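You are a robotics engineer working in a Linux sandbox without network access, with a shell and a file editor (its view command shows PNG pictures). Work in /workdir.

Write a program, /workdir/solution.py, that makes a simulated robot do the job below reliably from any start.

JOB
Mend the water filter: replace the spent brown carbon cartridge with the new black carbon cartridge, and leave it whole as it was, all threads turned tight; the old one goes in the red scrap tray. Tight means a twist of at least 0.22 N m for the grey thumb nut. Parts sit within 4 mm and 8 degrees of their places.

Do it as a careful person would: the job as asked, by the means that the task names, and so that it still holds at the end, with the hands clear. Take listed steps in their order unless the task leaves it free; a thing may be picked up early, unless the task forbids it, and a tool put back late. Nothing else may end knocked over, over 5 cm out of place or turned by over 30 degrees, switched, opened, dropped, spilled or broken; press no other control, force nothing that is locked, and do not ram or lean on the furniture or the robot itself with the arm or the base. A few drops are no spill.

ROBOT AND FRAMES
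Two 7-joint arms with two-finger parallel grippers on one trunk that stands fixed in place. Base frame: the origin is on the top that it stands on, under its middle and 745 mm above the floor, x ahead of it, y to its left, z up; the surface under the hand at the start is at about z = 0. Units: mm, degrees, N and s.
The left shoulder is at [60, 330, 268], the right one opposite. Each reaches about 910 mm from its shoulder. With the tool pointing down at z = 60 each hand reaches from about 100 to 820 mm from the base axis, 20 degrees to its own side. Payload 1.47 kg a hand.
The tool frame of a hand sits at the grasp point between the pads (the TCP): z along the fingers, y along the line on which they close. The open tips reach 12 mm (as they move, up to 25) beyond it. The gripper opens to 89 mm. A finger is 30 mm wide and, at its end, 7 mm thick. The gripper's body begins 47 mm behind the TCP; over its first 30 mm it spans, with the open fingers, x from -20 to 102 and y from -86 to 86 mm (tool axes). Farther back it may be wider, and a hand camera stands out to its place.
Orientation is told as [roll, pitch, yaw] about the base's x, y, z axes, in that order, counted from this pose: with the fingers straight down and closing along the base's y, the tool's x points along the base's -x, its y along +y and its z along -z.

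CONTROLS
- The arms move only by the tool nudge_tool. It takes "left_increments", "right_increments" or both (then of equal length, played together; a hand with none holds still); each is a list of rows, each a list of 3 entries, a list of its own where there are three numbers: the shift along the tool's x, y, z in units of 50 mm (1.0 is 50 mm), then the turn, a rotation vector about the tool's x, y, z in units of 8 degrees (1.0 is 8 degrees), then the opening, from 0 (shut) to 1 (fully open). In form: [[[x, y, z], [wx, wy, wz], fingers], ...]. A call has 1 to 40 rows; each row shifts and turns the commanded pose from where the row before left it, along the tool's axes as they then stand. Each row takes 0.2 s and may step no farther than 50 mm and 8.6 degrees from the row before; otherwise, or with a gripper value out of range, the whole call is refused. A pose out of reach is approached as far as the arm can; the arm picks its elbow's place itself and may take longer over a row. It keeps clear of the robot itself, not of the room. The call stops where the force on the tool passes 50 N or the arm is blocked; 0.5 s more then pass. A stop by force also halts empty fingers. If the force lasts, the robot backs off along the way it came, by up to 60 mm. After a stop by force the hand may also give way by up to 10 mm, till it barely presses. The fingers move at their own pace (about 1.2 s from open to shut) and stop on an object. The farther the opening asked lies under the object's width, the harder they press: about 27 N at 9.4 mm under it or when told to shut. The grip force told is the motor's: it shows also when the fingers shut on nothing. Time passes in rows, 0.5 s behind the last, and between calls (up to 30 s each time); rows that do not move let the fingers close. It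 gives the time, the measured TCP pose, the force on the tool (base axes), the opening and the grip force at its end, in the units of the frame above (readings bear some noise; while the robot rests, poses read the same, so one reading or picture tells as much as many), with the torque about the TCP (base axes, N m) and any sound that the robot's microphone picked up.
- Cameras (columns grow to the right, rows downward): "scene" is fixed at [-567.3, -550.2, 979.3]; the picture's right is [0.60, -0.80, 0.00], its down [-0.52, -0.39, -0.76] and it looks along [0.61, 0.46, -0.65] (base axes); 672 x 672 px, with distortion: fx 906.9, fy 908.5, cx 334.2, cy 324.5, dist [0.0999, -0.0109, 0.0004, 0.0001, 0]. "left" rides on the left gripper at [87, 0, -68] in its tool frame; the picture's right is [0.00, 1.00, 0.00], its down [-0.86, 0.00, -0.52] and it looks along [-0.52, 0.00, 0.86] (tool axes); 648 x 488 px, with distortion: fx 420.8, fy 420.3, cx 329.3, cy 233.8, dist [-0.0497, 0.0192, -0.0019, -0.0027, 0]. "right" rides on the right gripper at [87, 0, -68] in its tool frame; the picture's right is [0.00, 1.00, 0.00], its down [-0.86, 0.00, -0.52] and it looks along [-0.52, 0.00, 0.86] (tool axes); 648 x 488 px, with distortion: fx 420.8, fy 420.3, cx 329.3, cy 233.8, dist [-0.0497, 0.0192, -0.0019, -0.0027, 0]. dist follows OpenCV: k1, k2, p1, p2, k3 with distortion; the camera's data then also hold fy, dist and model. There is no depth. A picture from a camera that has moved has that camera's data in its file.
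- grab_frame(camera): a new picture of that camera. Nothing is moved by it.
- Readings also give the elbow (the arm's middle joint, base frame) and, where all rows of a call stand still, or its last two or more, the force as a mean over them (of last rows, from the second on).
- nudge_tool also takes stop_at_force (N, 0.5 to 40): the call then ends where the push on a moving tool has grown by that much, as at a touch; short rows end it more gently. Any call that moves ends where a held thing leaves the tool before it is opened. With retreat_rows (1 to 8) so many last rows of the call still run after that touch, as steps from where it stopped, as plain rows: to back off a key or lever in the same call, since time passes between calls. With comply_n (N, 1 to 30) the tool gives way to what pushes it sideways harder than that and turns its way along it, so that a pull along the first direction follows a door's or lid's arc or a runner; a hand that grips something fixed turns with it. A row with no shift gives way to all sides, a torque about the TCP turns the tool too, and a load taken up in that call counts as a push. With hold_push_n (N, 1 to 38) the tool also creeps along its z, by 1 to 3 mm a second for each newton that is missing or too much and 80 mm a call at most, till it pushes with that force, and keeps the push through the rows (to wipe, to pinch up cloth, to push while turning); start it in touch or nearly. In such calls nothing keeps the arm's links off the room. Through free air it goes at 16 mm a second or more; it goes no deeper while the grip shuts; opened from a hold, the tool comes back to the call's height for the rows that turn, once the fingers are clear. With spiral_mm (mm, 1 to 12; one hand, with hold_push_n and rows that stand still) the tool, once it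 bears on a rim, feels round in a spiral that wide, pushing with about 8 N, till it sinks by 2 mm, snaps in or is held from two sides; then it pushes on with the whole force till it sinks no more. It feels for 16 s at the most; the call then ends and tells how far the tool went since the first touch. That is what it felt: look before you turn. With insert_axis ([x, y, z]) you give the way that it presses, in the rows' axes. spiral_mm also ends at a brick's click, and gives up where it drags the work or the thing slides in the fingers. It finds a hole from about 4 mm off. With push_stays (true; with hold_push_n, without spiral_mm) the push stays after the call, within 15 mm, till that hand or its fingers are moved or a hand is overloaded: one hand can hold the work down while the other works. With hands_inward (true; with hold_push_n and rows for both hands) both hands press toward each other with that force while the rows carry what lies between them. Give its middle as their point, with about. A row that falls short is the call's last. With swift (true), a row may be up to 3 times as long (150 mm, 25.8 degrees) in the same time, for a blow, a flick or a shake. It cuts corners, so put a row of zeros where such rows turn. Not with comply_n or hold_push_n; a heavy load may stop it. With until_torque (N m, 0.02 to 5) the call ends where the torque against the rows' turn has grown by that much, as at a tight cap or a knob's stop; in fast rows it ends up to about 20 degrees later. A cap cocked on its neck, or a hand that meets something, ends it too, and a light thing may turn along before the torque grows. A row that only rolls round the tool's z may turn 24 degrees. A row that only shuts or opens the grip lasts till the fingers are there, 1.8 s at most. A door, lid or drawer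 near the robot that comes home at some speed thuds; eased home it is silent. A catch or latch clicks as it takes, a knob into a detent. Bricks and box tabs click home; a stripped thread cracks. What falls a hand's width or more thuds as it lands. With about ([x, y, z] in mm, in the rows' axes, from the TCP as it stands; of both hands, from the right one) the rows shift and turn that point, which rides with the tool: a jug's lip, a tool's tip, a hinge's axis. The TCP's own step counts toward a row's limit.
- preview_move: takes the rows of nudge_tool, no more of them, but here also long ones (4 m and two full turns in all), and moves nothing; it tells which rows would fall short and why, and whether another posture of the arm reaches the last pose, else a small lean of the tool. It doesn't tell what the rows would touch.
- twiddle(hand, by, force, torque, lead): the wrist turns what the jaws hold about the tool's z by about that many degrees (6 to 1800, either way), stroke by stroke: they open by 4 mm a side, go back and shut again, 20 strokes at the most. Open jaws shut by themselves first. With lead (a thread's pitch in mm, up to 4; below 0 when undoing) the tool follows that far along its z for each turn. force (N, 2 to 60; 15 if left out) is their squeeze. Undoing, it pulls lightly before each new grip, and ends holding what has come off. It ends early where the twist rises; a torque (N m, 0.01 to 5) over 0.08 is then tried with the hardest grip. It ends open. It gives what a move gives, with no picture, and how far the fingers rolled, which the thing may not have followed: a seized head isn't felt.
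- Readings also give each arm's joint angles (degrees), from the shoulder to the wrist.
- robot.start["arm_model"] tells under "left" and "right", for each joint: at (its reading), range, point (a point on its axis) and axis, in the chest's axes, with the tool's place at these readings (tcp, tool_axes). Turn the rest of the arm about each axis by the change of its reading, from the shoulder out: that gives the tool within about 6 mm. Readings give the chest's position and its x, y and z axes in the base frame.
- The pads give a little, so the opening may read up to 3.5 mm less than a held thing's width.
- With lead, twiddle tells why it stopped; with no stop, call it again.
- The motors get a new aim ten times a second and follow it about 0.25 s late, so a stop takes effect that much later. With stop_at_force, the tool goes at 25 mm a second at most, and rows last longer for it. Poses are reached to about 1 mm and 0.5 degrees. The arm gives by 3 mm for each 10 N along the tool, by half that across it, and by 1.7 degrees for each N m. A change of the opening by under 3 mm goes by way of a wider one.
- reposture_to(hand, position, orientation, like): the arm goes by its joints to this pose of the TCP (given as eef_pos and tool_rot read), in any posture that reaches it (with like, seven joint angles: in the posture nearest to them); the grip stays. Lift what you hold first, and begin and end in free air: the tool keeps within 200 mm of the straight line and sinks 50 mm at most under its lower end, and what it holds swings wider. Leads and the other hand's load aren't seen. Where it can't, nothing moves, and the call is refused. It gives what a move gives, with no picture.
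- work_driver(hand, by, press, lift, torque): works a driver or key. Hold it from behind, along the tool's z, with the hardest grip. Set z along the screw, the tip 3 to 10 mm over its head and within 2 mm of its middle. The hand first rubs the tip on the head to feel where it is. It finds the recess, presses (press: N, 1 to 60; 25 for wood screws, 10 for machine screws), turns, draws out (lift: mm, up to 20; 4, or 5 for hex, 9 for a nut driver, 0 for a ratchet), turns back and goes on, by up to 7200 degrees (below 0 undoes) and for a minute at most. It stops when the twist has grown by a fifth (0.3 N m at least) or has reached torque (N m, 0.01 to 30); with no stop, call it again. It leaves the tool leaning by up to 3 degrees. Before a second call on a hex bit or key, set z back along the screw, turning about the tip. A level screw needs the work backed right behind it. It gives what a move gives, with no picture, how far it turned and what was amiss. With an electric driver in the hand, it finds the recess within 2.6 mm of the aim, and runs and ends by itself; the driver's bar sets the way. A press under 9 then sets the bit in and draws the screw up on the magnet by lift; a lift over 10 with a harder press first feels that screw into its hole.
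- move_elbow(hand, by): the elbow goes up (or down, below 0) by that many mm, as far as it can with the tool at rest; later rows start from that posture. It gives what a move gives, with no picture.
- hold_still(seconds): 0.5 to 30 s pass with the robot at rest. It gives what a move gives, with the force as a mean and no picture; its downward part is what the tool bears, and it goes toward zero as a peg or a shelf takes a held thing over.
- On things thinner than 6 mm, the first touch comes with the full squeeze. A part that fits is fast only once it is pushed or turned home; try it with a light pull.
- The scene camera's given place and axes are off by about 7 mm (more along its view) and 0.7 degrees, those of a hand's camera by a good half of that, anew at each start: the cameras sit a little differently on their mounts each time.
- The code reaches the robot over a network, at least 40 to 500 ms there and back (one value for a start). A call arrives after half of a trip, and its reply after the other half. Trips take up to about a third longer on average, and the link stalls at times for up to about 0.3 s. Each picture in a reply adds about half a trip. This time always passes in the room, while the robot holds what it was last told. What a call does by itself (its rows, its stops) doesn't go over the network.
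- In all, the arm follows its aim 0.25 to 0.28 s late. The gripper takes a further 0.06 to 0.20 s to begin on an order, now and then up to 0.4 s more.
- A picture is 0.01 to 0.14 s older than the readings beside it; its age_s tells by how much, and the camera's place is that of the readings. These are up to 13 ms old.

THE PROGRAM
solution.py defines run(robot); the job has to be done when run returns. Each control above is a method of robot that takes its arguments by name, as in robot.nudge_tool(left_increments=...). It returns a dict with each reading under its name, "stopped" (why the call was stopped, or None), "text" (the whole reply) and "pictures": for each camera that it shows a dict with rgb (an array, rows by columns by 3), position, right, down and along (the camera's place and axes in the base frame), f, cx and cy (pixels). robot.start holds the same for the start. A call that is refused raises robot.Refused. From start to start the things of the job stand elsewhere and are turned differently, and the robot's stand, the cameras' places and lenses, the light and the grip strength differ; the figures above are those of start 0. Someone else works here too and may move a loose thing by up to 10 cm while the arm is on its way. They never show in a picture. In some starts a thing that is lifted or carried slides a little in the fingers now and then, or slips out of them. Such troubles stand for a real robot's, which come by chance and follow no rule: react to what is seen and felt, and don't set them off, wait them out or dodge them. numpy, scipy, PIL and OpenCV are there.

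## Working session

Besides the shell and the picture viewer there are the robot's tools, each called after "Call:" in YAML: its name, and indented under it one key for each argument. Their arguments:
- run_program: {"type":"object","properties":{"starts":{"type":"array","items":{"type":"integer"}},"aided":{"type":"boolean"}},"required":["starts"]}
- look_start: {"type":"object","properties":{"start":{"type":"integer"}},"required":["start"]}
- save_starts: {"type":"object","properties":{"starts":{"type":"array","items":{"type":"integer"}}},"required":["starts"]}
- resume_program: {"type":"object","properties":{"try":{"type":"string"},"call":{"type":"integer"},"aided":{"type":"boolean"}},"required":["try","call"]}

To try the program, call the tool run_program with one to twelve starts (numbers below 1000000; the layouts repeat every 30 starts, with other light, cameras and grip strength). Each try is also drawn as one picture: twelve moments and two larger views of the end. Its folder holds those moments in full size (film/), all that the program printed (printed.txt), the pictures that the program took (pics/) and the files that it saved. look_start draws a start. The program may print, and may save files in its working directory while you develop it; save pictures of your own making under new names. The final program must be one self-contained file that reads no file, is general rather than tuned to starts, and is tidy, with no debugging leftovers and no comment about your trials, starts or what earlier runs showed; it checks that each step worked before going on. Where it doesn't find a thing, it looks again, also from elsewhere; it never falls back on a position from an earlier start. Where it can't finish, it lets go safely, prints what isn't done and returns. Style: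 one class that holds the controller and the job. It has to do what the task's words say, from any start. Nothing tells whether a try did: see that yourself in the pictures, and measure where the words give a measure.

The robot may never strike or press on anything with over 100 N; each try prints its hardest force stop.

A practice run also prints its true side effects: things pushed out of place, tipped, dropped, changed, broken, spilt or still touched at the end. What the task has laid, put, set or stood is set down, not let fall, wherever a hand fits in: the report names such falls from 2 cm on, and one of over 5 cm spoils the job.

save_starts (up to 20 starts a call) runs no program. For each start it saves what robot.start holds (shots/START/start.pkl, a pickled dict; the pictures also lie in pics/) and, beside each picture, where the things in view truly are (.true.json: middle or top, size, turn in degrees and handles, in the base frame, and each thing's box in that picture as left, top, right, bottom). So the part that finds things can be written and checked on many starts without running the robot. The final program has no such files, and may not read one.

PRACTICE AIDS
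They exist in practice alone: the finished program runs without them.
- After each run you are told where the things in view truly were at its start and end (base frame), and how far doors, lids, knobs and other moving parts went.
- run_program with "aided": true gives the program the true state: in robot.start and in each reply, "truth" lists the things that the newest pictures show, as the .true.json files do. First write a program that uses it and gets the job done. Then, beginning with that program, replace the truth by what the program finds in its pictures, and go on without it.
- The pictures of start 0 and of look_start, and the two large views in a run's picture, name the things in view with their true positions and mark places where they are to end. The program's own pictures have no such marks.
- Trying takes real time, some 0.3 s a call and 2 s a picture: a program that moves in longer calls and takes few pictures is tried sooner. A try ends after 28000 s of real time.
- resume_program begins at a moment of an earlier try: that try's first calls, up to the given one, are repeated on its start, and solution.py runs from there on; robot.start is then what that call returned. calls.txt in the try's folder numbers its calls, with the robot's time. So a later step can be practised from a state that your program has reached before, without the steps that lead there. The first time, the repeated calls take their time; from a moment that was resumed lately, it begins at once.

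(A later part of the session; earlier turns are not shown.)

```bash
cd /workdir; sed -n 330,780p main.py
```

```text
    def charts(self, without=None):
        relief = self.relief(without)
        relief[relief <= 12] = 0
        return [cv2.dilate(relief, disc(margin)) for margin in MARGINS]

    def headings(self, name, place, lean, charts):
        """(merit, heading) of the ways in which the hand can come down on a part at a place, best first."""
        shape = self.hand_shape(PARTS[name].width + 18)
        ways = []
        for heading in bearing(place[:2] - SHOULDER) + np.arange(-150.0, 151.0, 10.0):
            pose = self.grasp_pose(name, place, heading, lean)
            strain = self.strain(pose)
            if strain <= 1:
                points = self.body(pose, shape)
                room = 0
                for margin, chart in zip(MARGINS, charts):
                    below = lookup(chart, points)
                    if np.any((below > 0) & (points[:, 2] < below + margin / 2)):
                        break
                    room = margin
                if room:
                    ways.append((room - 16 * strain ** 2, heading))
        return sorted(ways, reverse=True)

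    @staticmethod
    def off_shoulder(pose):
        out = pose[:2] - SHOULDER
        return np.r_[SHOULDER + out * max(1.0, 190.0 / np.linalg.norm(out)), pose[2:]]

    def paths(self, goal):
        """Chains of close poses that lead to the goal: the direct one first, then some that turn elsewhere."""
        def leg(first, last):
            change = last - first
            count = int(max(np.linalg.norm(change[:2]) / 14, np.linalg.norm(change[3:]) / 3.5)) + 1
            return [first + change * share for share in np.arange(1, count + 1) / count]

        if np.linalg.norm(goal[:2] - self.pose[:2]) < 40 and abs(goal[4] - self.pose[4]) < 5:
            yield [self.pose] + leg(self.pose, goal)
        first, last = self.off_shoulder(self.pose), self.off_shoulder(goal)
        upright = np.array([1, 1, 1, 1, 0])
        hub_in, hub_out = np.r_[HUB[:3], first[3:]], np.r_[HUB[:3], last[3:]]
        for stops in ([], [np.r_[first[:3], last[3:]]], [np.r_[last[:3], first[3:]]], [hub_in, hub_out],
                      [first * upright, last * upright], [pose * upright for pose in (first, hub_in, hub_out, last)]):
            across = [pose for ends in zip([first] + stops, stops + [last]) for pose in leg(*ends)]
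            yield [self.pose] + leg(self.pose, first) + [self.off_shoulder(pose) for pose in across] + leg(last, goal)

    def route(self, path, chart, floor):
        """The path, lifted to a floor and over whatever the chart holds; None if there is no way over."""
        way, goal = np.array(path), path[-1]
        shape = np.vstack([self.hand_shape(self.opening), self.hand_shape(self.width())])
        need = []
        for pose in way:
            points = self.body(pose, shape, laden=True)
            need.append(max(floor, pose[2] + np.max(lookup(chart, points) + 12 - points[:, 2])))
        need[0], need[-1] = max(need[0], self.pose[2]), max(need[-1], goal[2])
        need = np.minimum(np.maximum.accumulate(need), np.maximum.accumulate(need[::-1])[::-1])
        apart = np.abs(np.subtract.outer(np.arange(len(way)), np.arange(len(way))))
        way[:, 2] = np.max(need - 14 * np.maximum(apart - 2, 0), axis=1)
        if way[:, 2].max() > 480:
            return None
        climb = [way[0]] * 2 if way[0, 2] > self.pose[2] + 2 else []
        return climb + list(way[2:-1:2]) + [way[-1]] * (2 if way[-1, 2] > goal[2] + 2 else 1) + [goal]

    def travel(self, goal, then=None):
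        """Go to the goal if the arm can get there, and from there to the pose then. The empty hand stays high."""
        self.raise_elbow()
        relief = self.relief()
        cruise = 0.0 if self.held else min(max(self.pose[2], goal[2]), 250.0)
        for margin, floor in ((20, cruise), (8, 0.0)):
            chart = cv2.dilate(relief, disc(margin))
            for way in filter(None, (self.route(path, chart, floor) for path in self.paths(goal))):
                clear, possible = self.preview(way + ([] if then is None else [then]))
                if clear or not possible:
                    return clear and self.follow(way)
        return False

    def follow(self, way):
        """Go along a way; where something stops the arm, go back to where it began."""
        start = self.pose
        if self.move(*way, **BRISK):
            self.raise_elbow()
            return True
        if self.reading["stopped"]:
            self.bumps += 1
            passed = np.argmin(np.linalg.norm(np.array(way) - self.pose, axis=1))
            self.move(*way[:passed][::-1], start)
            if self.bumps > 2:
                raise RuntimeError("something unseen is in the arm's way")
        return False

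    def hover(self, name, place, lean, height, without=None):
        """Bring the hand to a height over its grasp of a part at a place."""
        headings = []
        for _, heading in self.headings(name, place, lean, self.charts(without)):
            if all(abs(heading - other) > 15 for other in headings):
                headings.append(heading)
        grasps = [self.grasp_pose(name, place, heading, lean) for heading in headings[:7]]

        def approach():
            return any(self.travel(grasp + height * RISE, then=grasp) for grasp in grasps)

        return bool(grasps) and (approach() or self.untangle() and approach())

    def untangle(self):
        """Give an arm that has wound itself up its plain posture back; tells whether it had."""
        if abs(self.reading["right_joint angles"][2]) < 100 or not self.travel(HUB):
            return False
        self.reposture("right", HUB)
        return True

    def parking_places(self, name):
        """Free places for a part, out of the way of the work that is still to come, best first."""
        spec = PARTS[name]
        sites = [("old", self.axis + PARTS["old"].seat * UP, "blue"), ("old", self.tray, None)]
        if "new" in self.lying:
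            sites.append(("new", self.lying["new"], "new"))
        kept = [np.zeros((1, 3))]
        for other, place, without in sites:
            for _, heading in self.headings(other, place, LEAN, self.charts(without))[:1]:
                kept.append(self.body(self.grasp_pose(other, place, heading, LEAN), self.hand_shape(74)))
        kept = np.vstack(kept)
        kept = kept[kept[:, 2] < spec.height + 20, :2]
        charts = self.charts()
        bare = cv2.distanceTransform((self.relief() == 0).astype(np.uint8), cv2.DIST_L2, 5) * CELL - spec.radius
        spots = GRID[::4, ::4][(bare[::4, ::4] > 10) & (GRID[::4, ::4, 0] > 70)]
        gaps = np.linalg.norm(spots[:, None] - kept, axis=2).min(axis=1) - spec.radius
        merits = (np.minimum(lookup(bare, spots), 36) + np.minimum(gaps, 36)
                  - 0.08 * np.linalg.norm(spots - self.axis[:2], axis=1))
        ranked = []
        for index in np.argsort(-merits)[:200:2]:
            place = np.r_[spots[index], 0.0]
            ranked += [(merits[index] + merit, place) for merit, _ in self.headings(name, place, spec.lean, charts)[:1]]
        places = []
        for _, place in sorted(ranked, key=lambda entry: -entry[0]):
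            if all(np.linalg.norm(place - other) > 60 for other in places):
                places.append(place)
        return places[:5]

    # ---------------------------------------------------------------- seeing

    def photo(self):
        self.play(self.still())
        self.check_hold()
        return self.developed(self.robot.grab_frame(camera="right")["pictures"]["right"])

    @staticmethod
    def developed(picture):
        rgb = picture["rgb"].astype(np.float32) / 255
        axes = np.array([picture["right"], picture["down"], picture["along"]], float).T
        return SimpleNamespace(
            soft=cv2.GaussianBlur(np.sqrt(rgb), (0, 0), 0.7),
            hsv=cv2.split(cv2.cvtColor(cv2.GaussianBlur(rgb, (0, 0), 0.9), cv2.COLOR_RGB2HSV)),
            place=np.array(picture["position"], float), axes=Rotation.from_matrix(axes).as_matrix(),
            focal=np.array([picture["f"], picture["fy"]]), centre=np.array([picture["cx"], picture["cy"]]),
            lens=np.array(picture["dist"], float), size=np.array(rgb.shape[1::-1]), colours={})

    def project(self, view, points, mount=None):
        """Pixels of points; mount is the shift and turn by which the camera sits off its given place."""
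        mount = self.mount if mount is None else mount
        local = ((points - view.place) @ view.axes - mount[:3]) @ turned(mount[3:])
        x, y = (np.clip(local[..., k] / np.maximum(local[..., 2], 1.0), -1.5, 1.5) for k in (0, 1))
        k1, k2, p1, p2, k3 = view.lens
        r2 = x * x + y * y
        gain = 1 + r2 * (k1 + r2 * (k2 + r2 * k3))
        bent = [x * gain + 2 * p1 * x * y + p2 * (r2 + 2 * x * x), y * gain + p1 * (r2 + 2 * y * y) + 2 * p2 * x * y]
        return np.stack(bent, -1) * view.focal + view.centre

    @staticmethod
    def in_picture(view, pixels):
        return np.all((pixels > 3) & (pixels < view.size - 4), axis=-1)

    @staticmethod
    def colour(view, name):
        """How well each pixel matches a colour, from 0 to 1."""
        if name not in view.colours:
            hue, sat, value = view.hsv
            warm = ramp(hue, 12, 18) * ramp(hue, 44, 38)
            plain = sat[(warm > 0.5) & (sat > 0.26) & (sat < 0.6) & (value > 0.15)]
            wood = float(np.median(plain)) if plain.size else 0.38
            match = {
                "wood": lambda: warm * ramp(sat, 0.6 * wood, 0.76 * wood) * ramp(value, 0.1, 0.18),
                "red": lambda: ramp(np.abs(wrapped(hue - 3)), 14, 10) * ramp(sat, 0.35, 0.5) * ramp(value, 0.1, 0.18),
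                "green": lambda: ramp(np.abs(hue - 110), 45, 35) * ramp(sat, 0.08, 0.16) * ramp(value, 0.08, 0.14),
                "yellow": lambda: ramp(hue, 35, 39) * ramp(hue, 68, 60) * ramp(sat, 0.3, 0.42),
                "blue": lambda: ramp(hue, 180, 195) * ramp(hue, 245, 232) * ramp(sat, 0.12, 0.25),
                "white": lambda: ramp(sat, 0.9 * wood, 0.5 * wood) * ramp(value, 0.25, 0.4),
                "grey": lambda: ramp(sat, 0.95 * wood, 0.6 * wood) * ramp(value, 0.08, 0.16),
                "black": lambda: np.maximum(ramp(value, 0.28, 0.16), ramp(sat, 0.28, 0.18) * ramp(value, 0.6, 0.48)),
                "orange": lambda: warm * ramp(sat, wood + 0.12, wood + 0.35) * ramp(value, 0.2, 0.45),
                "brown": lambda: warm * ramp(sat, wood + 0.05, wood + 0.3) * ramp(value, 0.7, 0.45),
                "any": lambda: np.zeros_like(hue),
            }[name]()
            view.colours[name] = match.astype(np.float32)
        return view.colours[name]

    def cover(self, view, colour, points):
        """The share of a colour at each point, and 0 outside the picture."""
        pixels = self.project(view, points)
        return sample(self.colour(view, colour), pixels) * self.in_picture(view, pixels)

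    def outline(self, view, rings, origin, axes, mount, count=64):
        """Points of a round body (in its own frame) along its outline, and the outline's outward normals."""
        circle = toward(np.arange(0.0, 360.0, 3.0))
        points = np.vstack([radius * circle + height * UP for radius, height in rings])
        pixels = self.project(view, origin + points @ axes.T, mount)
        hull = cv2.convexHull(pixels.astype(np.float32), returnPoints=False).ravel()
        hull = np.r_[hull, hull[0]]
        steps = np.diff(pixels[hull], axis=0)
        lengths = np.linalg.norm(steps, axis=1) + 1e-9
        arc = np.r_[0, np.cumsum(lengths)]
        at = (np.arange(count) + 0.5) * arc[-1] / count
        side = np.searchsorted(arc, at) - 1
        share = ((at - arc[side]) / lengths[side])[:, None]
        normals = steps[side][:, ::-1] * (1, -1) / lengths[side, None]
        return points[hull[side]] * (1 - share) + points[hull[side + 1]] * share, normals

    def edges(self, view, colour, pixels, normals, span):
        """The best edge within span pixels along each normal, and whether there is one."""
        along = np.arange(-span - 2, span + 2.01, 0.5)
        lines = pixels[:, None] + along[:, None] * normals[:, None]
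        shades, along = sample(view.soft, lines), along[4:-4]
        slope = np.linalg.norm(shades[:, 2:] - shades[:, :-2], axis=2)[:, 3:-3]
        merit = slope * np.exp(-0.5 * (along / span) ** 2)
        if colour != "any":
            match = sample(self.colour(view, colour), lines)
            merit *= np.clip(match[:, :-8] - match[:, 8:], 0, 1) + 0.15 * match[:, :-8]
        merit = merit[:, 1:-1] * (slope[:, 1:-1] >= np.maximum(slope[:, 2:], slope[:, :-2]))
        line, best = np.arange(len(pixels)), np.argmax(merit, axis=1)
        before, peak, after = (slope[line, best + k] for k in range(3))
        offset = along[best + 1] + 0.25 * (before - after) / np.minimum(before - 2 * peak + after, -1e-6)
        return pixels + offset[:, None] * normals, (merit[line, best] > 0.004) & self.in_picture(view, pixels)

    def fit(self, views, sections, model, spread, spans=(5.0, 2.5, 1.2, 0.8)):
        """Fit outlines to edges. model(x) gives the body's origin, its axes and the camera's mount;
        spread is how far each x may be from 0. Returns x and the share of each outline that lies on an edge."""
        def misses(x):
            origin, axes, mount = model(x)
            return [np.sum((self.project(view, origin + points @ axes.T, mount) - found) * normals, axis=1)
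                    for view, points, normals, found in matches]

        x = np.zeros(len(spread))
        for span in spans:
            origin, axes, mount = model(x)
            matches, shown, scale = [], [], 0.6
            for view in views:
                for colour, rings in sections:
                    points, normals = self.outline(view, rings, origin, axes, mount)
                    placed = origin + points @ axes.T
                    pixels = self.project(view, placed, mount)
                    reach = max(3, round(span * view.focal[0] / np.linalg.norm(placed.mean(axis=0) - view.place)))
                    found, good = self.edges(view, colour, pixels, normals, reach)
                    matches.append((view, points[good], normals[good], found[good]))
                    shown.append(max(self.in_picture(view, pixels).sum(), len(pixels) / 2))
                    scale = max(scale, reach / 5)
            x = least_squares(lambda x: np.concatenate(misses(x) + [x / spread]), x,
                              loss="cauchy", f_scale=scale, max_nfev=12).x
        support = np.array([np.sum(np.abs(miss) < 1.5) for miss in misses(x)]) / shown
        return x, support.reshape(len(views), -1)

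    def contrast(self, view, sections, places):
        """How much more a body at each place would have its colour inside its outline than around it."""
        away = (places - view.place) * (1, 1, 0)
        away /= np.linalg.norm(away, axis=1, keepdims=True) + 1e-9
        frames = np.stack([away, np.cross(UP, away), np.broadcast_to(UP, away.shape)], axis=1)
        far = toward(np.linspace(-90.0, 90.0, 7))
        total = 0
        for colour, rings in sections:
            radius, low, high = max(r for r, _ in rings), rings[0][1], rings[-1][1]
            inner = np.vstack([0.8 * radius * far + (high - 1) * UP, -0.85 * radius * far + (low + 2) * UP])
            outer = np.vstack([(radius + 4) * far + (high + 2) * UP, -(radius + 4) * far + (low - 2) * UP])
            inside, around = (self.cover(view, colour, places[:, None] + ring @ frames) for ring in (inner, outer))
            total = total + inside.mean(axis=1) - around.mean(axis=1)
        return total / len(sections)

    def sharpness(self, view, sections, placings):
        """How well a body's outlines lie on edges, from 0 to 1, for each of its placings (origin, axes)."""
        origins, frames = (np.array(column) for column in zip(*placings))
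        total = 0
        for _, rings in sections:
            points, normals = self.outline(view, rings, *placings[len(placings) // 2], self.mount)
            pixels = self.project(view, origins[:, None] + points @ frames.transpose(0, 2, 1))
            step = sample(view.soft, pixels + 1.5 * normals) - sample(view.soft, pixels - 1.5 * normals)
            total = total + (np.tanh(np.linalg.norm(step, axis=-1) / 0.08) * self.in_picture(view, pixels)).mean(axis=1)
        return total / len(sections)

    def locate(self, view, sections, guess, radius, sure=0.7, taken=None):
        """Where a body stands upright within a radius of a guess, off the taken cells, with outlines
        at least so sharp; None if the picture doesn't show it."""
        coloured = [section for section in sections if section[0] != "any"]
        places = guess + square(radius, 2.0 if radius < 60 else 4.0)
        places = places[self.in_picture(view, self.project(view, places + sections[0][1][-1][1] * UP))]
        if taken is not None:
            places = places[~lookup(taken, places)]
        if not len(places):
            return None
        scores = np.concatenate([self.contrast(view, coloured, places[k:k + 20000])
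                                 for k in range(0, len(places), 20000)])
        starts = [guess]
        while len(starts) < 6 and scores.max() > 0.1:
            starts.append(places[np.argmax(scores)])
            scores[np.linalg.norm(places - starts[-1], axis=1) < 12] = 0
        best, best_merit = None, sure + 0.38
        self.debug = []
        for start in starts:
            near = start + square(8, 1.0)
            start = near[np.argmax(self.sharpness(view, sections, [(place, LEVEL) for place in near]))]
            x, _ = self.fit([view], sections, lambda x: (start + np.r_[x, 0], LEVEL, self.mount),
                            np.array([2.0, 2.0]), (1.2, 0.8))
            place = start + np.r_[x, 0]
            sharp = self.sharpness(view, sections, [(place, LEVEL)])[0]
            merit = sharp + self.contrast(view, coloured, place[None])[0]
            self.debug.append((place, sharp, merit - sharp))
            if sharp > sure and merit > best_merit:
                best, best_merit = place, merit
        return best

    @staticmethod
    def sections(name, lift=0.0):
        """The outlines by which a part is known: its coloured body first, then the circles on its top."""
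        spec = PARTS[name]
        return [(colour, [(radius, height + lift) for radius, height in rings])
                for colour, rings in [(spec.colour, spec.rings)] + [("any", [mark]) for mark in spec.marks]]

    def filter_sections(self):
        """The outlines by which the filter is known, as far as it is built up."""
        names = [name for name in ("cap", "housing") if name in self.stack] or self.stack[-1:]
        return [self.sections(name, self.seats[name])[0] for name in names] + [BASE]

    def bare_rod(self):
        top = PARTS[self.stack[-1]]
        return "any", [(4.0, top.seat + top.height), (4.0, ROD_TOP)]

    def find_filter(self, view, radius=130):
        axis = self.locate(view, self.filter_sections(), self.axis, radius, sure=0.58)
        if axis is not None and "nut" not in self.stack:
            x, _ = self.fit([view], [BASE, self.bare_rod()], lambda x: (axis + np.r_[x, 0], LEVEL, self.mount),
                            np.array([2.0, 2.0]), (2.0, 1.2, 0.8))
            axis = axis + np.r_[x, 0]
        return axis

    def find_part(self, view, name, guess, radius):
        """Where a part stands: on the filter at the guess's height, or else on the table or in a tray."""
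        if name in self.stack:
            return self.locate(view, self.sections(name), guess, radius)
        relief = self.relief(name)
        taken = (relief > self.ground) & (relief > 30)
        for floor in sorted((0.0, TRAY_FLOOR), key=lambda floor: abs(floor - guess[2])):
            place = self.locate(view, self.sections(name), np.r_[guess[:2], floor], radius, taken=taken)
            if place is not None:
                tray = max(self.around(view, colour, name, place) for colour in ("red", "green"))
                if (tray > 0.5) == (floor > 0):
                    return place
        return None

    def around(self, view, colour, name, place):
        """The share of a colour on the ground just before a part at a place, as the camera sees it."""
        arc = toward(bearing(view.place - place) + np.arange(-80.0, 81.0, 10.0))
        return self.cover(view, colour, place + np.stack([(PARTS[name].radius + gap) * arc for gap in (3, 6)])).mean()

    def tray_in(self, view, colour):
        """The corners of the tray of that colour, if the picture shows all of it."""
        mask = self.cover(view, colour, np.dstack([GRID, np.full(GRID.shape[:2], 10.0)])) > 0.5
        mask = cv2.morphologyEx(mask.astype(np.uint8), cv2.MORPH_CLOSE, disc(8))
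        for contour in cv2.findContours(mask, cv2.RETR_EXTERNAL, cv2.CHAIN_APPROX_SIMPLE)[0]:
            box = cv2.minAreaRect(contour)
            if all(abs(side * CELL - 128) < 14 for side in box[1]):
                return CORNER + CELL * cv2.boxPoints(box)[:, ::-1]
        return None

    def find_tray(self, view):
        corners = self.tray_in(view, "red")
        return None if corners is None else np.r_[corners.mean(axis=0), TRAY_FLOOR]

    def find_spout(self, views):
        """The direction of the spout: where its bend lies on edges in all views."""
        directions = np.arange(-180.0, 180.0, 3.0)
        bend = np.array([(65, z) for z in range(60, 101, 8)] + [(r, 108) for r in range(70, 100, 4)], float)
        points = self.axis + toward(directions)[:, None] * bend[:, :1] + bend[:, 1:] * UP
        strength = []
        for view in views:
            slope = np.hypot(*(np.linalg.norm(cv2.Sobel(view.soft, -1, k, 1 - k), axis=2) for k in (0, 1)))
            pixels = self.project(view, points)
            slope = sample(cv2.GaussianBlur(np.minimum(slope, 0.4), (0, 0), 2), pixels)
            strength.append(np.where(self.in_picture(view, pixels), slope, 0.15))
        strength = np.median(strength, axis=0)
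        return directions[np.argmax(strength.mean(axis=1) + np.percentile(strength, 20, axis=1))]

    def chart_ground(self, views):
        """Bare wood is free, trays are low, the leaflet ahead rises from its front edge, the rest is tall."""
        table = np.dstack([GRID, np.zeros(GRID.shape[:2])])
        free, trays = np.zeros((2,) + GRID.shape[:2], np.uint8)
        for view in views:
            free |= self.cover(view, "wood", table) > 0.5
            for colour in ("red", "green"):
                patch = (self.cover(view, colour, table + 10 * UP) > 0.5).astype(np.uint8)
                for contour in cv2.findContours(patch, cv2.RETR_EXTERNAL, cv2.CHAIN_APPROX_SIMPLE)[0]:
                    if 3000 < cv2.contourArea(contour) * CELL ** 2 < 22000:
                        cv2.fillConvexPoly(trays, cv2.convexHull(contour), 1)
        free = cv2.morphologyEx(free | trays, cv2.MORPH_OPEN, disc(8))
        for place, radius in [(self.axis, 80)] + [(p, PARTS[n].radius + 14) for n, p in self.lying.items()]:
            free |= within(place, radius)
        free = cv2.morphologyEx(free, cv2.MORPH_CLOSE, disc(14))
        _, labels, sizes, _ = cv2.connectedComponentsWithStats(1 - free)
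        blocked = (free == 0) & (sizes[labels, cv2.CC_STAT_AREA] * CELL ** 2 > 8000)
        behind = np.cumsum(np.cumsum(blocked & (GRID[..., 0] > 280), axis=0) > 0, axis=0) * CELL
        ground = np.where(blocked, UNSEEN_HEIGHT, 12.0 * trays)
        ground[blocked & (within(SHOULDER, 110) | within(np.array([-100.0, -100.0]), 260))] = 16
        self.ground = np.where(behind > 0, np.minimum(40 + 3 * behind, UNSEEN_HEIGHT), ground).astype(np.float32)

    def look_over(self, place, height, skip=0):
        """Bring the hand to where its camera looks down on a place; skip passes over the first choices."""
        shape = self.hand_shape(FULL_OPENING)
        chart = cv2.dilate(self.relief(), disc(20))
        outward = bearing(place[:2] - SHOULDER)
        choices = []
        for heading in outward + np.arange(-90.0, 91.0, 30.0):
            for back, lean in ((0, 0), (45, 0), (90, 0), (135, 0), (0, -31), (-60, -31)):
                pose = np.r_[place[:2] + back * toward(heading)[:2], height + abs(back) / 2, heading, lean]
                points = self.body(pose, shape, laden=True)
                extra = max(0.0, np.max(lookup(chart, points) + 12 - points[:, 2]))
                if self.strain(pose) < 0.8 and extra < 150:
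                    cost = abs(back) - 3 * lean + extra + 0.2 * abs(heading - self.pose[3])
                    choices.append((cost, pose + extra * RISE))
                    break
        choices.sort(key=lambda choice: choice[0])
        return any(self.travel(pose) for _, pose in choices[skip:skip + 3])

    def search(self, finder, place, height, label):
        """Look for a thing: first where it should be, then from farther off, then over the whole table."""
        approaches = [lambda: self.look_over(place, height), lambda: self.look_over(place, height + 90, skip=2)]
        approaches += [lambda pose=pose: self.travel(pose) for pose in SURVEY]
        for approach in approaches:
            if not self.held:
                self.opening = FULL_OPENING
            found = finder(self.photo()) if approach() else None
            if found is not None:
                return found
        raise RuntimeError(f"the {label} is not to be found")

    def sight_filter(self):
        self.axis = self.search(self.find_filter, self.axis, 250.0, "filter")

    def sight_part(self, name):
        guess = self.lying.pop(name)
        self.lying[name] = self.search(lambda view: self.find_part(view, name, guess, 300), guess,
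                                       PARTS[name].height + 150.0, PARTS[name].label)

    def survey(self):
        views = [self.photo() for pose in SURVEY if self.move(pose, **BRISK)]
        middle = np.array([180.0, -60.0, 0.0])
```

```bash
cd /workdir; sed -n 780,1213p main.py
```

```text
        middle = np.array([180.0, -60.0, 0.0])
        lid = self.sections("housing", PARTS["housing"].seat)[:1]
        sightings = (self.locate(view, lid, middle, 300, sure=0.5) for view in views[::-1])
        self.axis = next((axis for axis in sightings if axis is not None), None)
        if self.axis is None:
            self.axis = self.search(lambda view: self.locate(view, lid, middle, 300, sure=0.5), middle, 330.0, "filter")
        self.chart_ground(views)
        close_views = self.calibrate()
        self.spout = self.find_spout(views + close_views)
        self.chart_ground(views)
        trays = [tray for tray in map(self.find_tray, views) if tray is not None]
        self.tray = trays[-1] if trays else self.search(self.find_tray, middle, 330.0, "red tray")
        sightings = (self.find_part(view, "new", middle, 330) for view in views)
        self.lying["new"] = next((place for place in sightings if place is not None), middle)
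        if self.lying["new"] is middle:
            self.sight_part("new")
        self.chart_ground(views)

    def calibrate(self):
        """Find the filter's axis and how the camera sits on the hand, from views all around the filter."""
        for _ in range(3):
            low, high = self.sweep(250.0)
            poses = [np.r_[self.axis[:2], z, low + share * (high - low), lean] for share, z, lean in
                     ((0.9, 320, -8), (0.95, 245, 0), (0.65, 245, 0), (0.5, 225, 22), (0.35, 245, 0), (0.05, 245, 0))]
            views = [self.photo() for pose in poses if self.travel(pose)]
            if len(views) >= 3:
                x, support = self.fit(views, self.filter_sections(),
                                      lambda x: (self.axis + np.r_[x[6:], 0], LEVEL, x[:6]),
                                      np.array([4, 4, 5, 0.5, 0.5, 0.5, 10, 10]), (14, 9, 5, 2.5, 1.2, 0.8, 0.8))
                if support[:, 1].min() > 0.45:
                    self.mount, self.axis = x[:6], self.axis + np.r_[x[6:], 0]
                    return views
            self.sight_filter()
        raise RuntimeError("the views of the filter do not agree")

    def sweep(self, height):
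        """The widest range of headings through which the upright hand can turn over the filter."""
        chart = cv2.dilate(self.relief("blue"), disc(14))
        shape = self.hand_shape(60)
        headings = bearing(self.axis[:2] - SHOULDER) + np.arange(-135.0, 136.0, 5.0)
        runs = [[]]
        for heading in headings:
            points = self.body(np.r_[self.axis[:2], height, heading, 0], shape)
            if np.all(points[:, 2] > lookup(chart, points) + 5):
                runs[-1].append(heading)
            else:
                runs.append([])
        run = max(runs, key=len)
        if len(run) < 8:
            raise RuntimeError("there is no room to turn the hand over the filter")
        return run[0], run[-1]

    def measure_hold(self, view):
        """See whether the held part has sunk or tipped between the fingers."""
        point, axes = self.measured()
        sections = self.sections(self.held.name)
        foot, grip_axes = self.held.foot, self.held.axes
        pads = np.array([0.0, 0.0, 18.0])

        def slid(x):
            pitch = turned([0, x[1], 0])
            return pads + pitch @ (foot - pads) - x[0] * grip_axes[:, 2], pitch @ grip_axes

        def model(x):
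            new_foot, new_axes = slid(x)
            return point + axes @ new_foot, axes @ new_axes, self.mount

        pitches = np.arange(-20.0, 21.0) if PARTS[self.held.name].radius > 20 else np.zeros(1)
        trials = np.stack(np.meshgrid(np.arange(-12.0, 12.5, 0.5), pitches), -1).reshape(-1, 2)
        sharp = self.sharpness(view, sections, [model(x)[:2] for x in trials])
        merit = sharp - 0.006 * np.abs(trials[:, 0]) - 0.003 * np.abs(trials[:, 1])
        self.debug = trials[np.argmax(merit)], merit.max(), merit[len(merit) // 2]
        if merit.max() > max(0.6, merit[len(merit) // 2] + 0.04):
            self.held.foot, self.held.axes = slid(trials[np.argmax(merit)])

    # ---------------------------------------------------------------- handling

    def carrying_lean(self):
        """The lean at which the held part is upright."""
        upright = self.held.axes[:, 2]
        return np.degrees(np.arctan2(-upright[0], -upright[2]))

    def carrying_pose(self, place):
        """The pose in which the held part stands upright with its underside at a place."""
        pose = np.r_[place, self.pose[3], self.carrying_lean()]
        pose[:3] -= hand_axes(pose) @ self.held.foot
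        return pose

    def foot(self):
        point, axes = self.measured()
        return point + axes @ self.held.foot

    def feel_down(self, depth, force=4.0):
        """Lower the hand until it touches something; tells whether it did."""
        return not self.move(self.pose - depth * RISE, pace=5.0, stop_at_force=force)

    def rise(self, height):
        """Lift the hand; where the folded arm cannot go straight up, it goes a little outward too."""
        goal = self.pose + height * RISE
        outward = np.r_[toward(bearing(goal[:2] - SHOULDER)), 0, 0]
        return self.move(goal, pace=10.0) or not self.reading["stopped"] and self.move(goal + 12 * outward, pace=20.0)

    def feel_for_bore(self, push, width):
        """Press the held part down and let it circle until the rod's tip enters it."""
        down = (hand_axes(self.pose).T @ -UP).tolist()
        self.play(self.still(5), hold_push_n=push, spiral_mm=width, insert_axis=down)
        self.pose = np.r_[self.measured()[0], self.pose[3:]]
        self.check_hold()

    def reach_for(self, name, lean):
        """Put the open fingers around a part, wherever it is; returns its place, or None if there is no room."""
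        spec = PARTS[name]
        on_filter, sighted = name in self.stack, False
        for _ in range(5):
            if on_filter:
                self.sight_filter()
            guess = self.axis + self.seats[name] * UP if on_filter else self.lying[name]
            self.opening = max(spec.width + 18, 70.0)
            height = 45.0 if lean else 60.0
            extra = max(0.0, ROD_TOP + 20 - guess[2] - height) if on_filter else 0.0
            if not self.hover(name, guess, lean, height + extra, without=name):
                return None
            if extra:
                self.move(self.pose - extra * RISE)
            place = self.find_part(self.photo(), name, guess, 20)
            if place is None and sighted:
                place = guess
            if place is None:
                if not on_filter:
                    self.sight_part(name)
                    sighted = np.linalg.norm(self.lying[name] - guess) < 5
                continue
            sighted = False
            if not on_filter:
                self.lying[name] = place
            if np.linalg.norm(place - guess) > 8:
                continue
            self.opening = spec.width + 18
            grasp = self.grasp_pose(name, place, *self.pose[3:])
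            self.move(grasp + (spec.height - spec.tips + 10) * RISE, pace=15.0)
            self.trim()
            if not self.feel_down(self.pose[2] - grasp[2]) or self.pose[2] < grasp[2] + 2:
                self.trim()
                return place
            self.rise(grasp[2] + 50 - self.pose[2])
        raise RuntimeError(f"the fingers do not get around the {spec.label}")

    def squeeze(self, name):
        self.fingers(PARTS[name].width - 13)
        return -4.5 < self.width() - PARTS[name].width < 2

    def take_hold(self, name, place):
        """Note that the part at a place is now in the shut fingers, which have drawn it to their middle."""
        point, axes = self.measured()
        heading = turned([0, 0, self.pose[3]])
        self.held = SimpleNamespace(name=name, foot=axes.T @ (place - point) * (1, 0, 1), axes=axes.T @ heading)
        self.lying.pop(name, None)
        self.seats[name] = PARTS[name].seat
        if name in self.stack:
            self.stack.remove(name)

    def pick(self, name, lean):
        """Take a part off the filter or the table; tells whether there was room for that."""
        spec = PARTS[name]
        on_filter = name in self.stack
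        for _ in range(3):
            place = self.reach_for(name, lean)
            if place is None:
                return False
            if self.squeeze(name):
                break
            self.fingers(spec.width + 18)
            self.rise(45.0)
        else:
            raise RuntimeError(f"the {spec.label} cannot be gripped")
        if name == "nut" and on_filter and self.seats[name] == spec.seat:
            place = self.unscrew()
        self.take_hold(name, place)
        if not (self.move(self.pose + (ROD_TOP + 14 - place[2]) * RISE, pace=10.0) if on_filter else self.rise(36.0)):
            raise RuntimeError(f"the {spec.label} does not come free")
        return True

    def let_go(self):
        self.held = None
        self.fingers(self.width() + 18)
        self.rise(30.0)

    def set_down(self, place, colour):
        """Stand the held part on a place that has to show a colour; tells whether that was done."""
        name = self.held.name
        if not self.hover(name, place, self.carrying_lean(), 40.0):
            return False
        view = self.photo()
        self.measure_hold(view)
        if self.around(view, colour, name, place) < 0.7:
            return False
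        self.move(self.carrying_pose(place + 15 * UP), pace=12.0)
        if self.feel_down(25.0) and abs(self.foot()[2] - place[2]) < 6:
            self.lying[name] = np.r_[self.foot()[:2], place[2]]
            self.let_go()
            return True
        self.rise(40.0)
        return False

    def park(self):
        label = PARTS[self.held.name].label
        if not any(self.set_down(place, "wood") for place in self.parking_places(self.held.name)):
            raise RuntimeError(f"there is no free place for the {label}")
        return True

    def scrap(self):
        """Stand the held cartridge in the red tray and see that it is there."""
        spots = [self.tray] + [self.tray + 20 * toward(angle) for angle in np.arange(0.0, 360.0, 60.0)]
        charts = self.charts()
        merits = [max(self.headings("old", spot, self.carrying_lean(), charts), default=(-99,))[0] for spot in spots]
        merits[0] += 12
        placed = any(self.set_down(spots[k], "red") for k in np.argsort(merits)[:-3:-1])
        if not placed:
            self.park()
        self.tray = self.search(self.find_tray, self.tray, 210.0, "red tray")
        if placed:
            self.sight_part("old")
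        return self.lying["old"][2] > 0 and np.linalg.norm(self.lying["old"] - self.tray) < 45

    def aim_at_rod(self):
        """Bring the held part just over the rod's tip, in line with it; tells whether that was done."""
        name = self.held.name
        for _ in range(3):
            seat = self.axis + PARTS[name].seat * UP
            if not self.hover(name, seat, self.carrying_lean(), ROD_TOP + 20 - seat[2], without="blue"):
                return False
            view = self.photo()
            self.measure_hold(view)
            if self.filter_in_place(view):
                self.move(self.carrying_pose(self.axis + (ROD_TOP + 6) * UP), pace=10.0)
                self.trim()
                return True
            self.sight_filter()
        return False

    def filter_in_place(self, view):
        sections = [self.bare_rod()] if PARTS[self.held.name].lean else [BASE]
        x, support = self.fit([view], sections, lambda x: (self.axis + np.r_[x, 0], LEVEL, self.mount),
                              np.array([1.0, 1.0]), (2.0, 1.2, 0.8))
        return support.mean() > 0.25 and np.linalg.norm(x) < 2.5

    def slide_down(self, goal):
        """Lower the held part, which is in line with the rod, until it rests at a height; tells whether it does."""
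        entry = ROD_TOP - PARTS[self.held.name].mouth
        if entry < ROD_TOP and not self.feel_down(self.foot()[2] - entry - 6):
            self.trim()
        for force in (3.5, 4.5, 4.5, 5.0, 6.0, 8.0):
            touched = self.feel_down(self.foot()[2] - goal + 6, force)
            height = self.foot()[2]
            if height < goal + 4:
                return touched
            if abs(height - entry) < 5 and force > 4:
                self.feel_for_bore(6.0, 5.0)
                if self.foot()[2] > entry - 2:
                    break
            else:
                self.move(self.pose + np.r_[self.force()[:2] / 7.0, 1.0, 0, 0])
        return False

    def press_on_cap(self):
        seat = PARTS["cap"].seat
        self.feel_down(self.foot()[2] - seat + 4, 3.0)
        self.feel_for_bore(14.0, 4.0)
        return "snap" in self.reading["text"] or abs(self.foot()[2] - seat) < 2.5

    def install(self):
        """Put the held part in its place on the filter; failing that, set it down to be taken anew."""
        name = self.held.name
        for _ in range(2):
            if not self.aim_at_rod():
                break
            if self.press_on_cap() if name == "cap" else self.slide_down(LOOSE_ON_ROD.get(name, PARTS[name].seat)):
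                self.stack.append(name)
                if name == "nut":
                    self.screw_tight()
                self.let_go()
                return True
            self.move(self.pose + (ROD_TOP + 20 - self.foot()[2]) * RISE, pace=10.0)
        self.park()
        return False

    # ---------------------------------------------------------------- the thumb nut

    def stroke(self, heading, turn=24.0, **options):
        """Turn the gripped nut to a heading, following its thread; returns how far it went."""
        start = self.pose.copy()
        goal = start + (heading - start[3]) * np.array([0, 0, PITCH / 360, 1, 0])
        self.move(goal, turn=turn, **options)
        return abs(self.pose[3] - start[3])

    def regrip_nut(self, heading, lift=0.0):
        self.fingers(PARTS["nut"].width + 11)
        self.move(np.r_[self.pose[:3] + lift * UP, heading, 0.0], turn=24.0)
        if not self.squeeze("nut"):
            raise RuntimeError("the fingers have lost the thumb nut")

    def nut_holds(self):
        """Whether the thread resists a light pull."""
        self.play(self.still(3))
        before = self.force()[2]
        self.move(self.pose + 2.5 * RISE, self.pose + 2.5 * RISE, self.pose + 2.5 * RISE)
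        pull = before - self.force()[2]
        self.move(self.pose - 2.5 * RISE)
        return pull > 1.8

    def stroke_range(self):
        low, high = self.sweep(self.pose[2])
        ends = []
        for end in (low, high):
            for heading in np.linspace(end, self.pose[3], 12):
                if self.preview([np.r_[self.pose[:3], heading, 0.0]])[0]:
                    break
            ends.append(heading)
        if ends[1] - ends[0] < 30:
            raise RuntimeError("the wrist cannot turn the thumb nut")
        return ends

    def unscrew(self):
        """Undo the gripped nut until it is free of the thread; returns the place of its underside."""
        low, high = self.stroke_range()
        start = self.pose[2]
        total = self.stroke(high)
        while total < THREAD_TURN or self.nut_holds():
            if total > 2 * THREAD_TURN:
                raise RuntimeError("the thumb nut does not come off")
            self.regrip_nut(low)
            total += max(self.stroke(high), 20.0)
        return np.r_[self.pose[:2], PARTS["nut"].seat + self.pose[2] - start]

    def screw_tight(self):
        """Run the held nut down its thread until it is snug, then give it the twist that makes it tight."""
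        lift = self.grasp_pose("nut", self.foot(), 0.0, 0.0)[2] - self.measured()[0][2]
        self.held = None
        low, high = self.stroke_range()
        total, snug = 0.0, 0
        while total < 1.5 * THREAD_TURN and snug < 3:
            brisk = THREAD_TURN - 150 - total
            if brisk > 20:
                total += max(self.stroke(max(low, self.pose[3] - brisk), until_torque=0.15), 5.0)
            else:
                total += max(self.stroke(low, turn=6.0, until_torque=0.1), 5.0)
            if self.reading["stopped"] and total > THREAD_TURN - 400:
                snug += 1
                if self.last_twist(low, high):
                    return
                self.regrip_nut(high)
            elif self.pose[3] < low + 5:
                self.regrip_nut(high, lift)
                lift = 0.0
        raise RuntimeError("the thumb nut does not draw tight")

    def last_twist(self, low, high):
        """Tighten the snug nut; tells whether the twist rose to what is asked."""
        if not low + 45 < self.pose[3] < high - 45:
            self.regrip_nut((low + high) / 2)
        self.reading = self.robot.twiddle(hand="right", by=32.0, torque=TIGHT, lead=PITCH)
        self.pose = self.measured_pose() * (1, 1, 1, 1, 0)
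        self.opening = self.width()
        return "rose to the torque" in self.reading["text"]

    # ---------------------------------------------------------------- the job

    def recover(self, name):
        """Find a part that has left the fingers: it may have slid back onto the filter."""
        fell = self.lying.pop(name)
        self.fingers(PARTS[name].width + 18)
        if np.linalg.norm(fell - self.axis) < 15 and self.look_over(self.axis, 250.0):
            height = LOOSE_ON_ROD.get(name, PARTS[name].seat)
            if self.locate(self.photo(), self.sections(name), self.axis + height * UP, 6) is not None:
                self.stack.append(name)
                self.seats[name] = height
                return
        self.lying[name] = fell
        self.sight_part(name)

    def transfer(self, name, deliver):
        """Take a part and deliver it, as often as it takes."""
        spec = PARTS[name]
        for _ in range(6):
            try:
                self.untangle()
                if deliver == self.install:
                    self.sight_filter()
                lean = spec.lean if name in self.stack or deliver == self.install else 0.0
                if self.pick(name, lean):
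                    if deliver():
                        return
                elif name in self.lying and any(self.pick(name, other) for other in (0.0, 20.0, LEAN) if other != lean):
                    self.park()
                else:
                    raise RuntimeError(f"the hand cannot get at the {spec.label}")
            except InterruptedError as slip:
                print(slip)
                self.recover(name)
                if deliver == self.install and name in self.stack and name not in LOOSE_ON_ROD:
                    return
        raise RuntimeError(f"the {spec.label} does not get to its place")

    def steps(self):
        steps = [(f"take off the {PARTS[name].label}", name, self.park) for name in COVERS]
        steps.append(("put the brown cartridge in the red tray", "old", self.scrap))
        return steps + [(f"fit the {PARTS[name].label}", name, self.install) for name in ["new"] + COVERS[::-1]]

    def give_up(self):
        """Set down whatever is held and take the hand away."""
        for measure in (lambda: self.held and self.foot()[2] > ROD_TOP and self.park(),
                        lambda: self.held and self.feel_down(self.foot()[2] + 10), self.let_go):
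            try:
                measure()
            except (RuntimeError, InterruptedError, self.robot.Refused) as trouble:
                print(f"While letting go: {trouble}.")

    def work(self):
        steps = self.steps()
        try:
            self.make_room()
            self.survey()
            while steps:
                self.transfer(*steps[0][1:])
                steps.pop(0)
            self.sight_filter()
            print("The filter is mended.")
        except (RuntimeError, self.robot.Refused) as trouble:
            print(f"Stopped: {trouble}. Not done: {'; '.join(step[0] for step in steps) or 'the last look'}.")
            self.give_up()


def run(robot):
    FilterRepair(robot).work()
```

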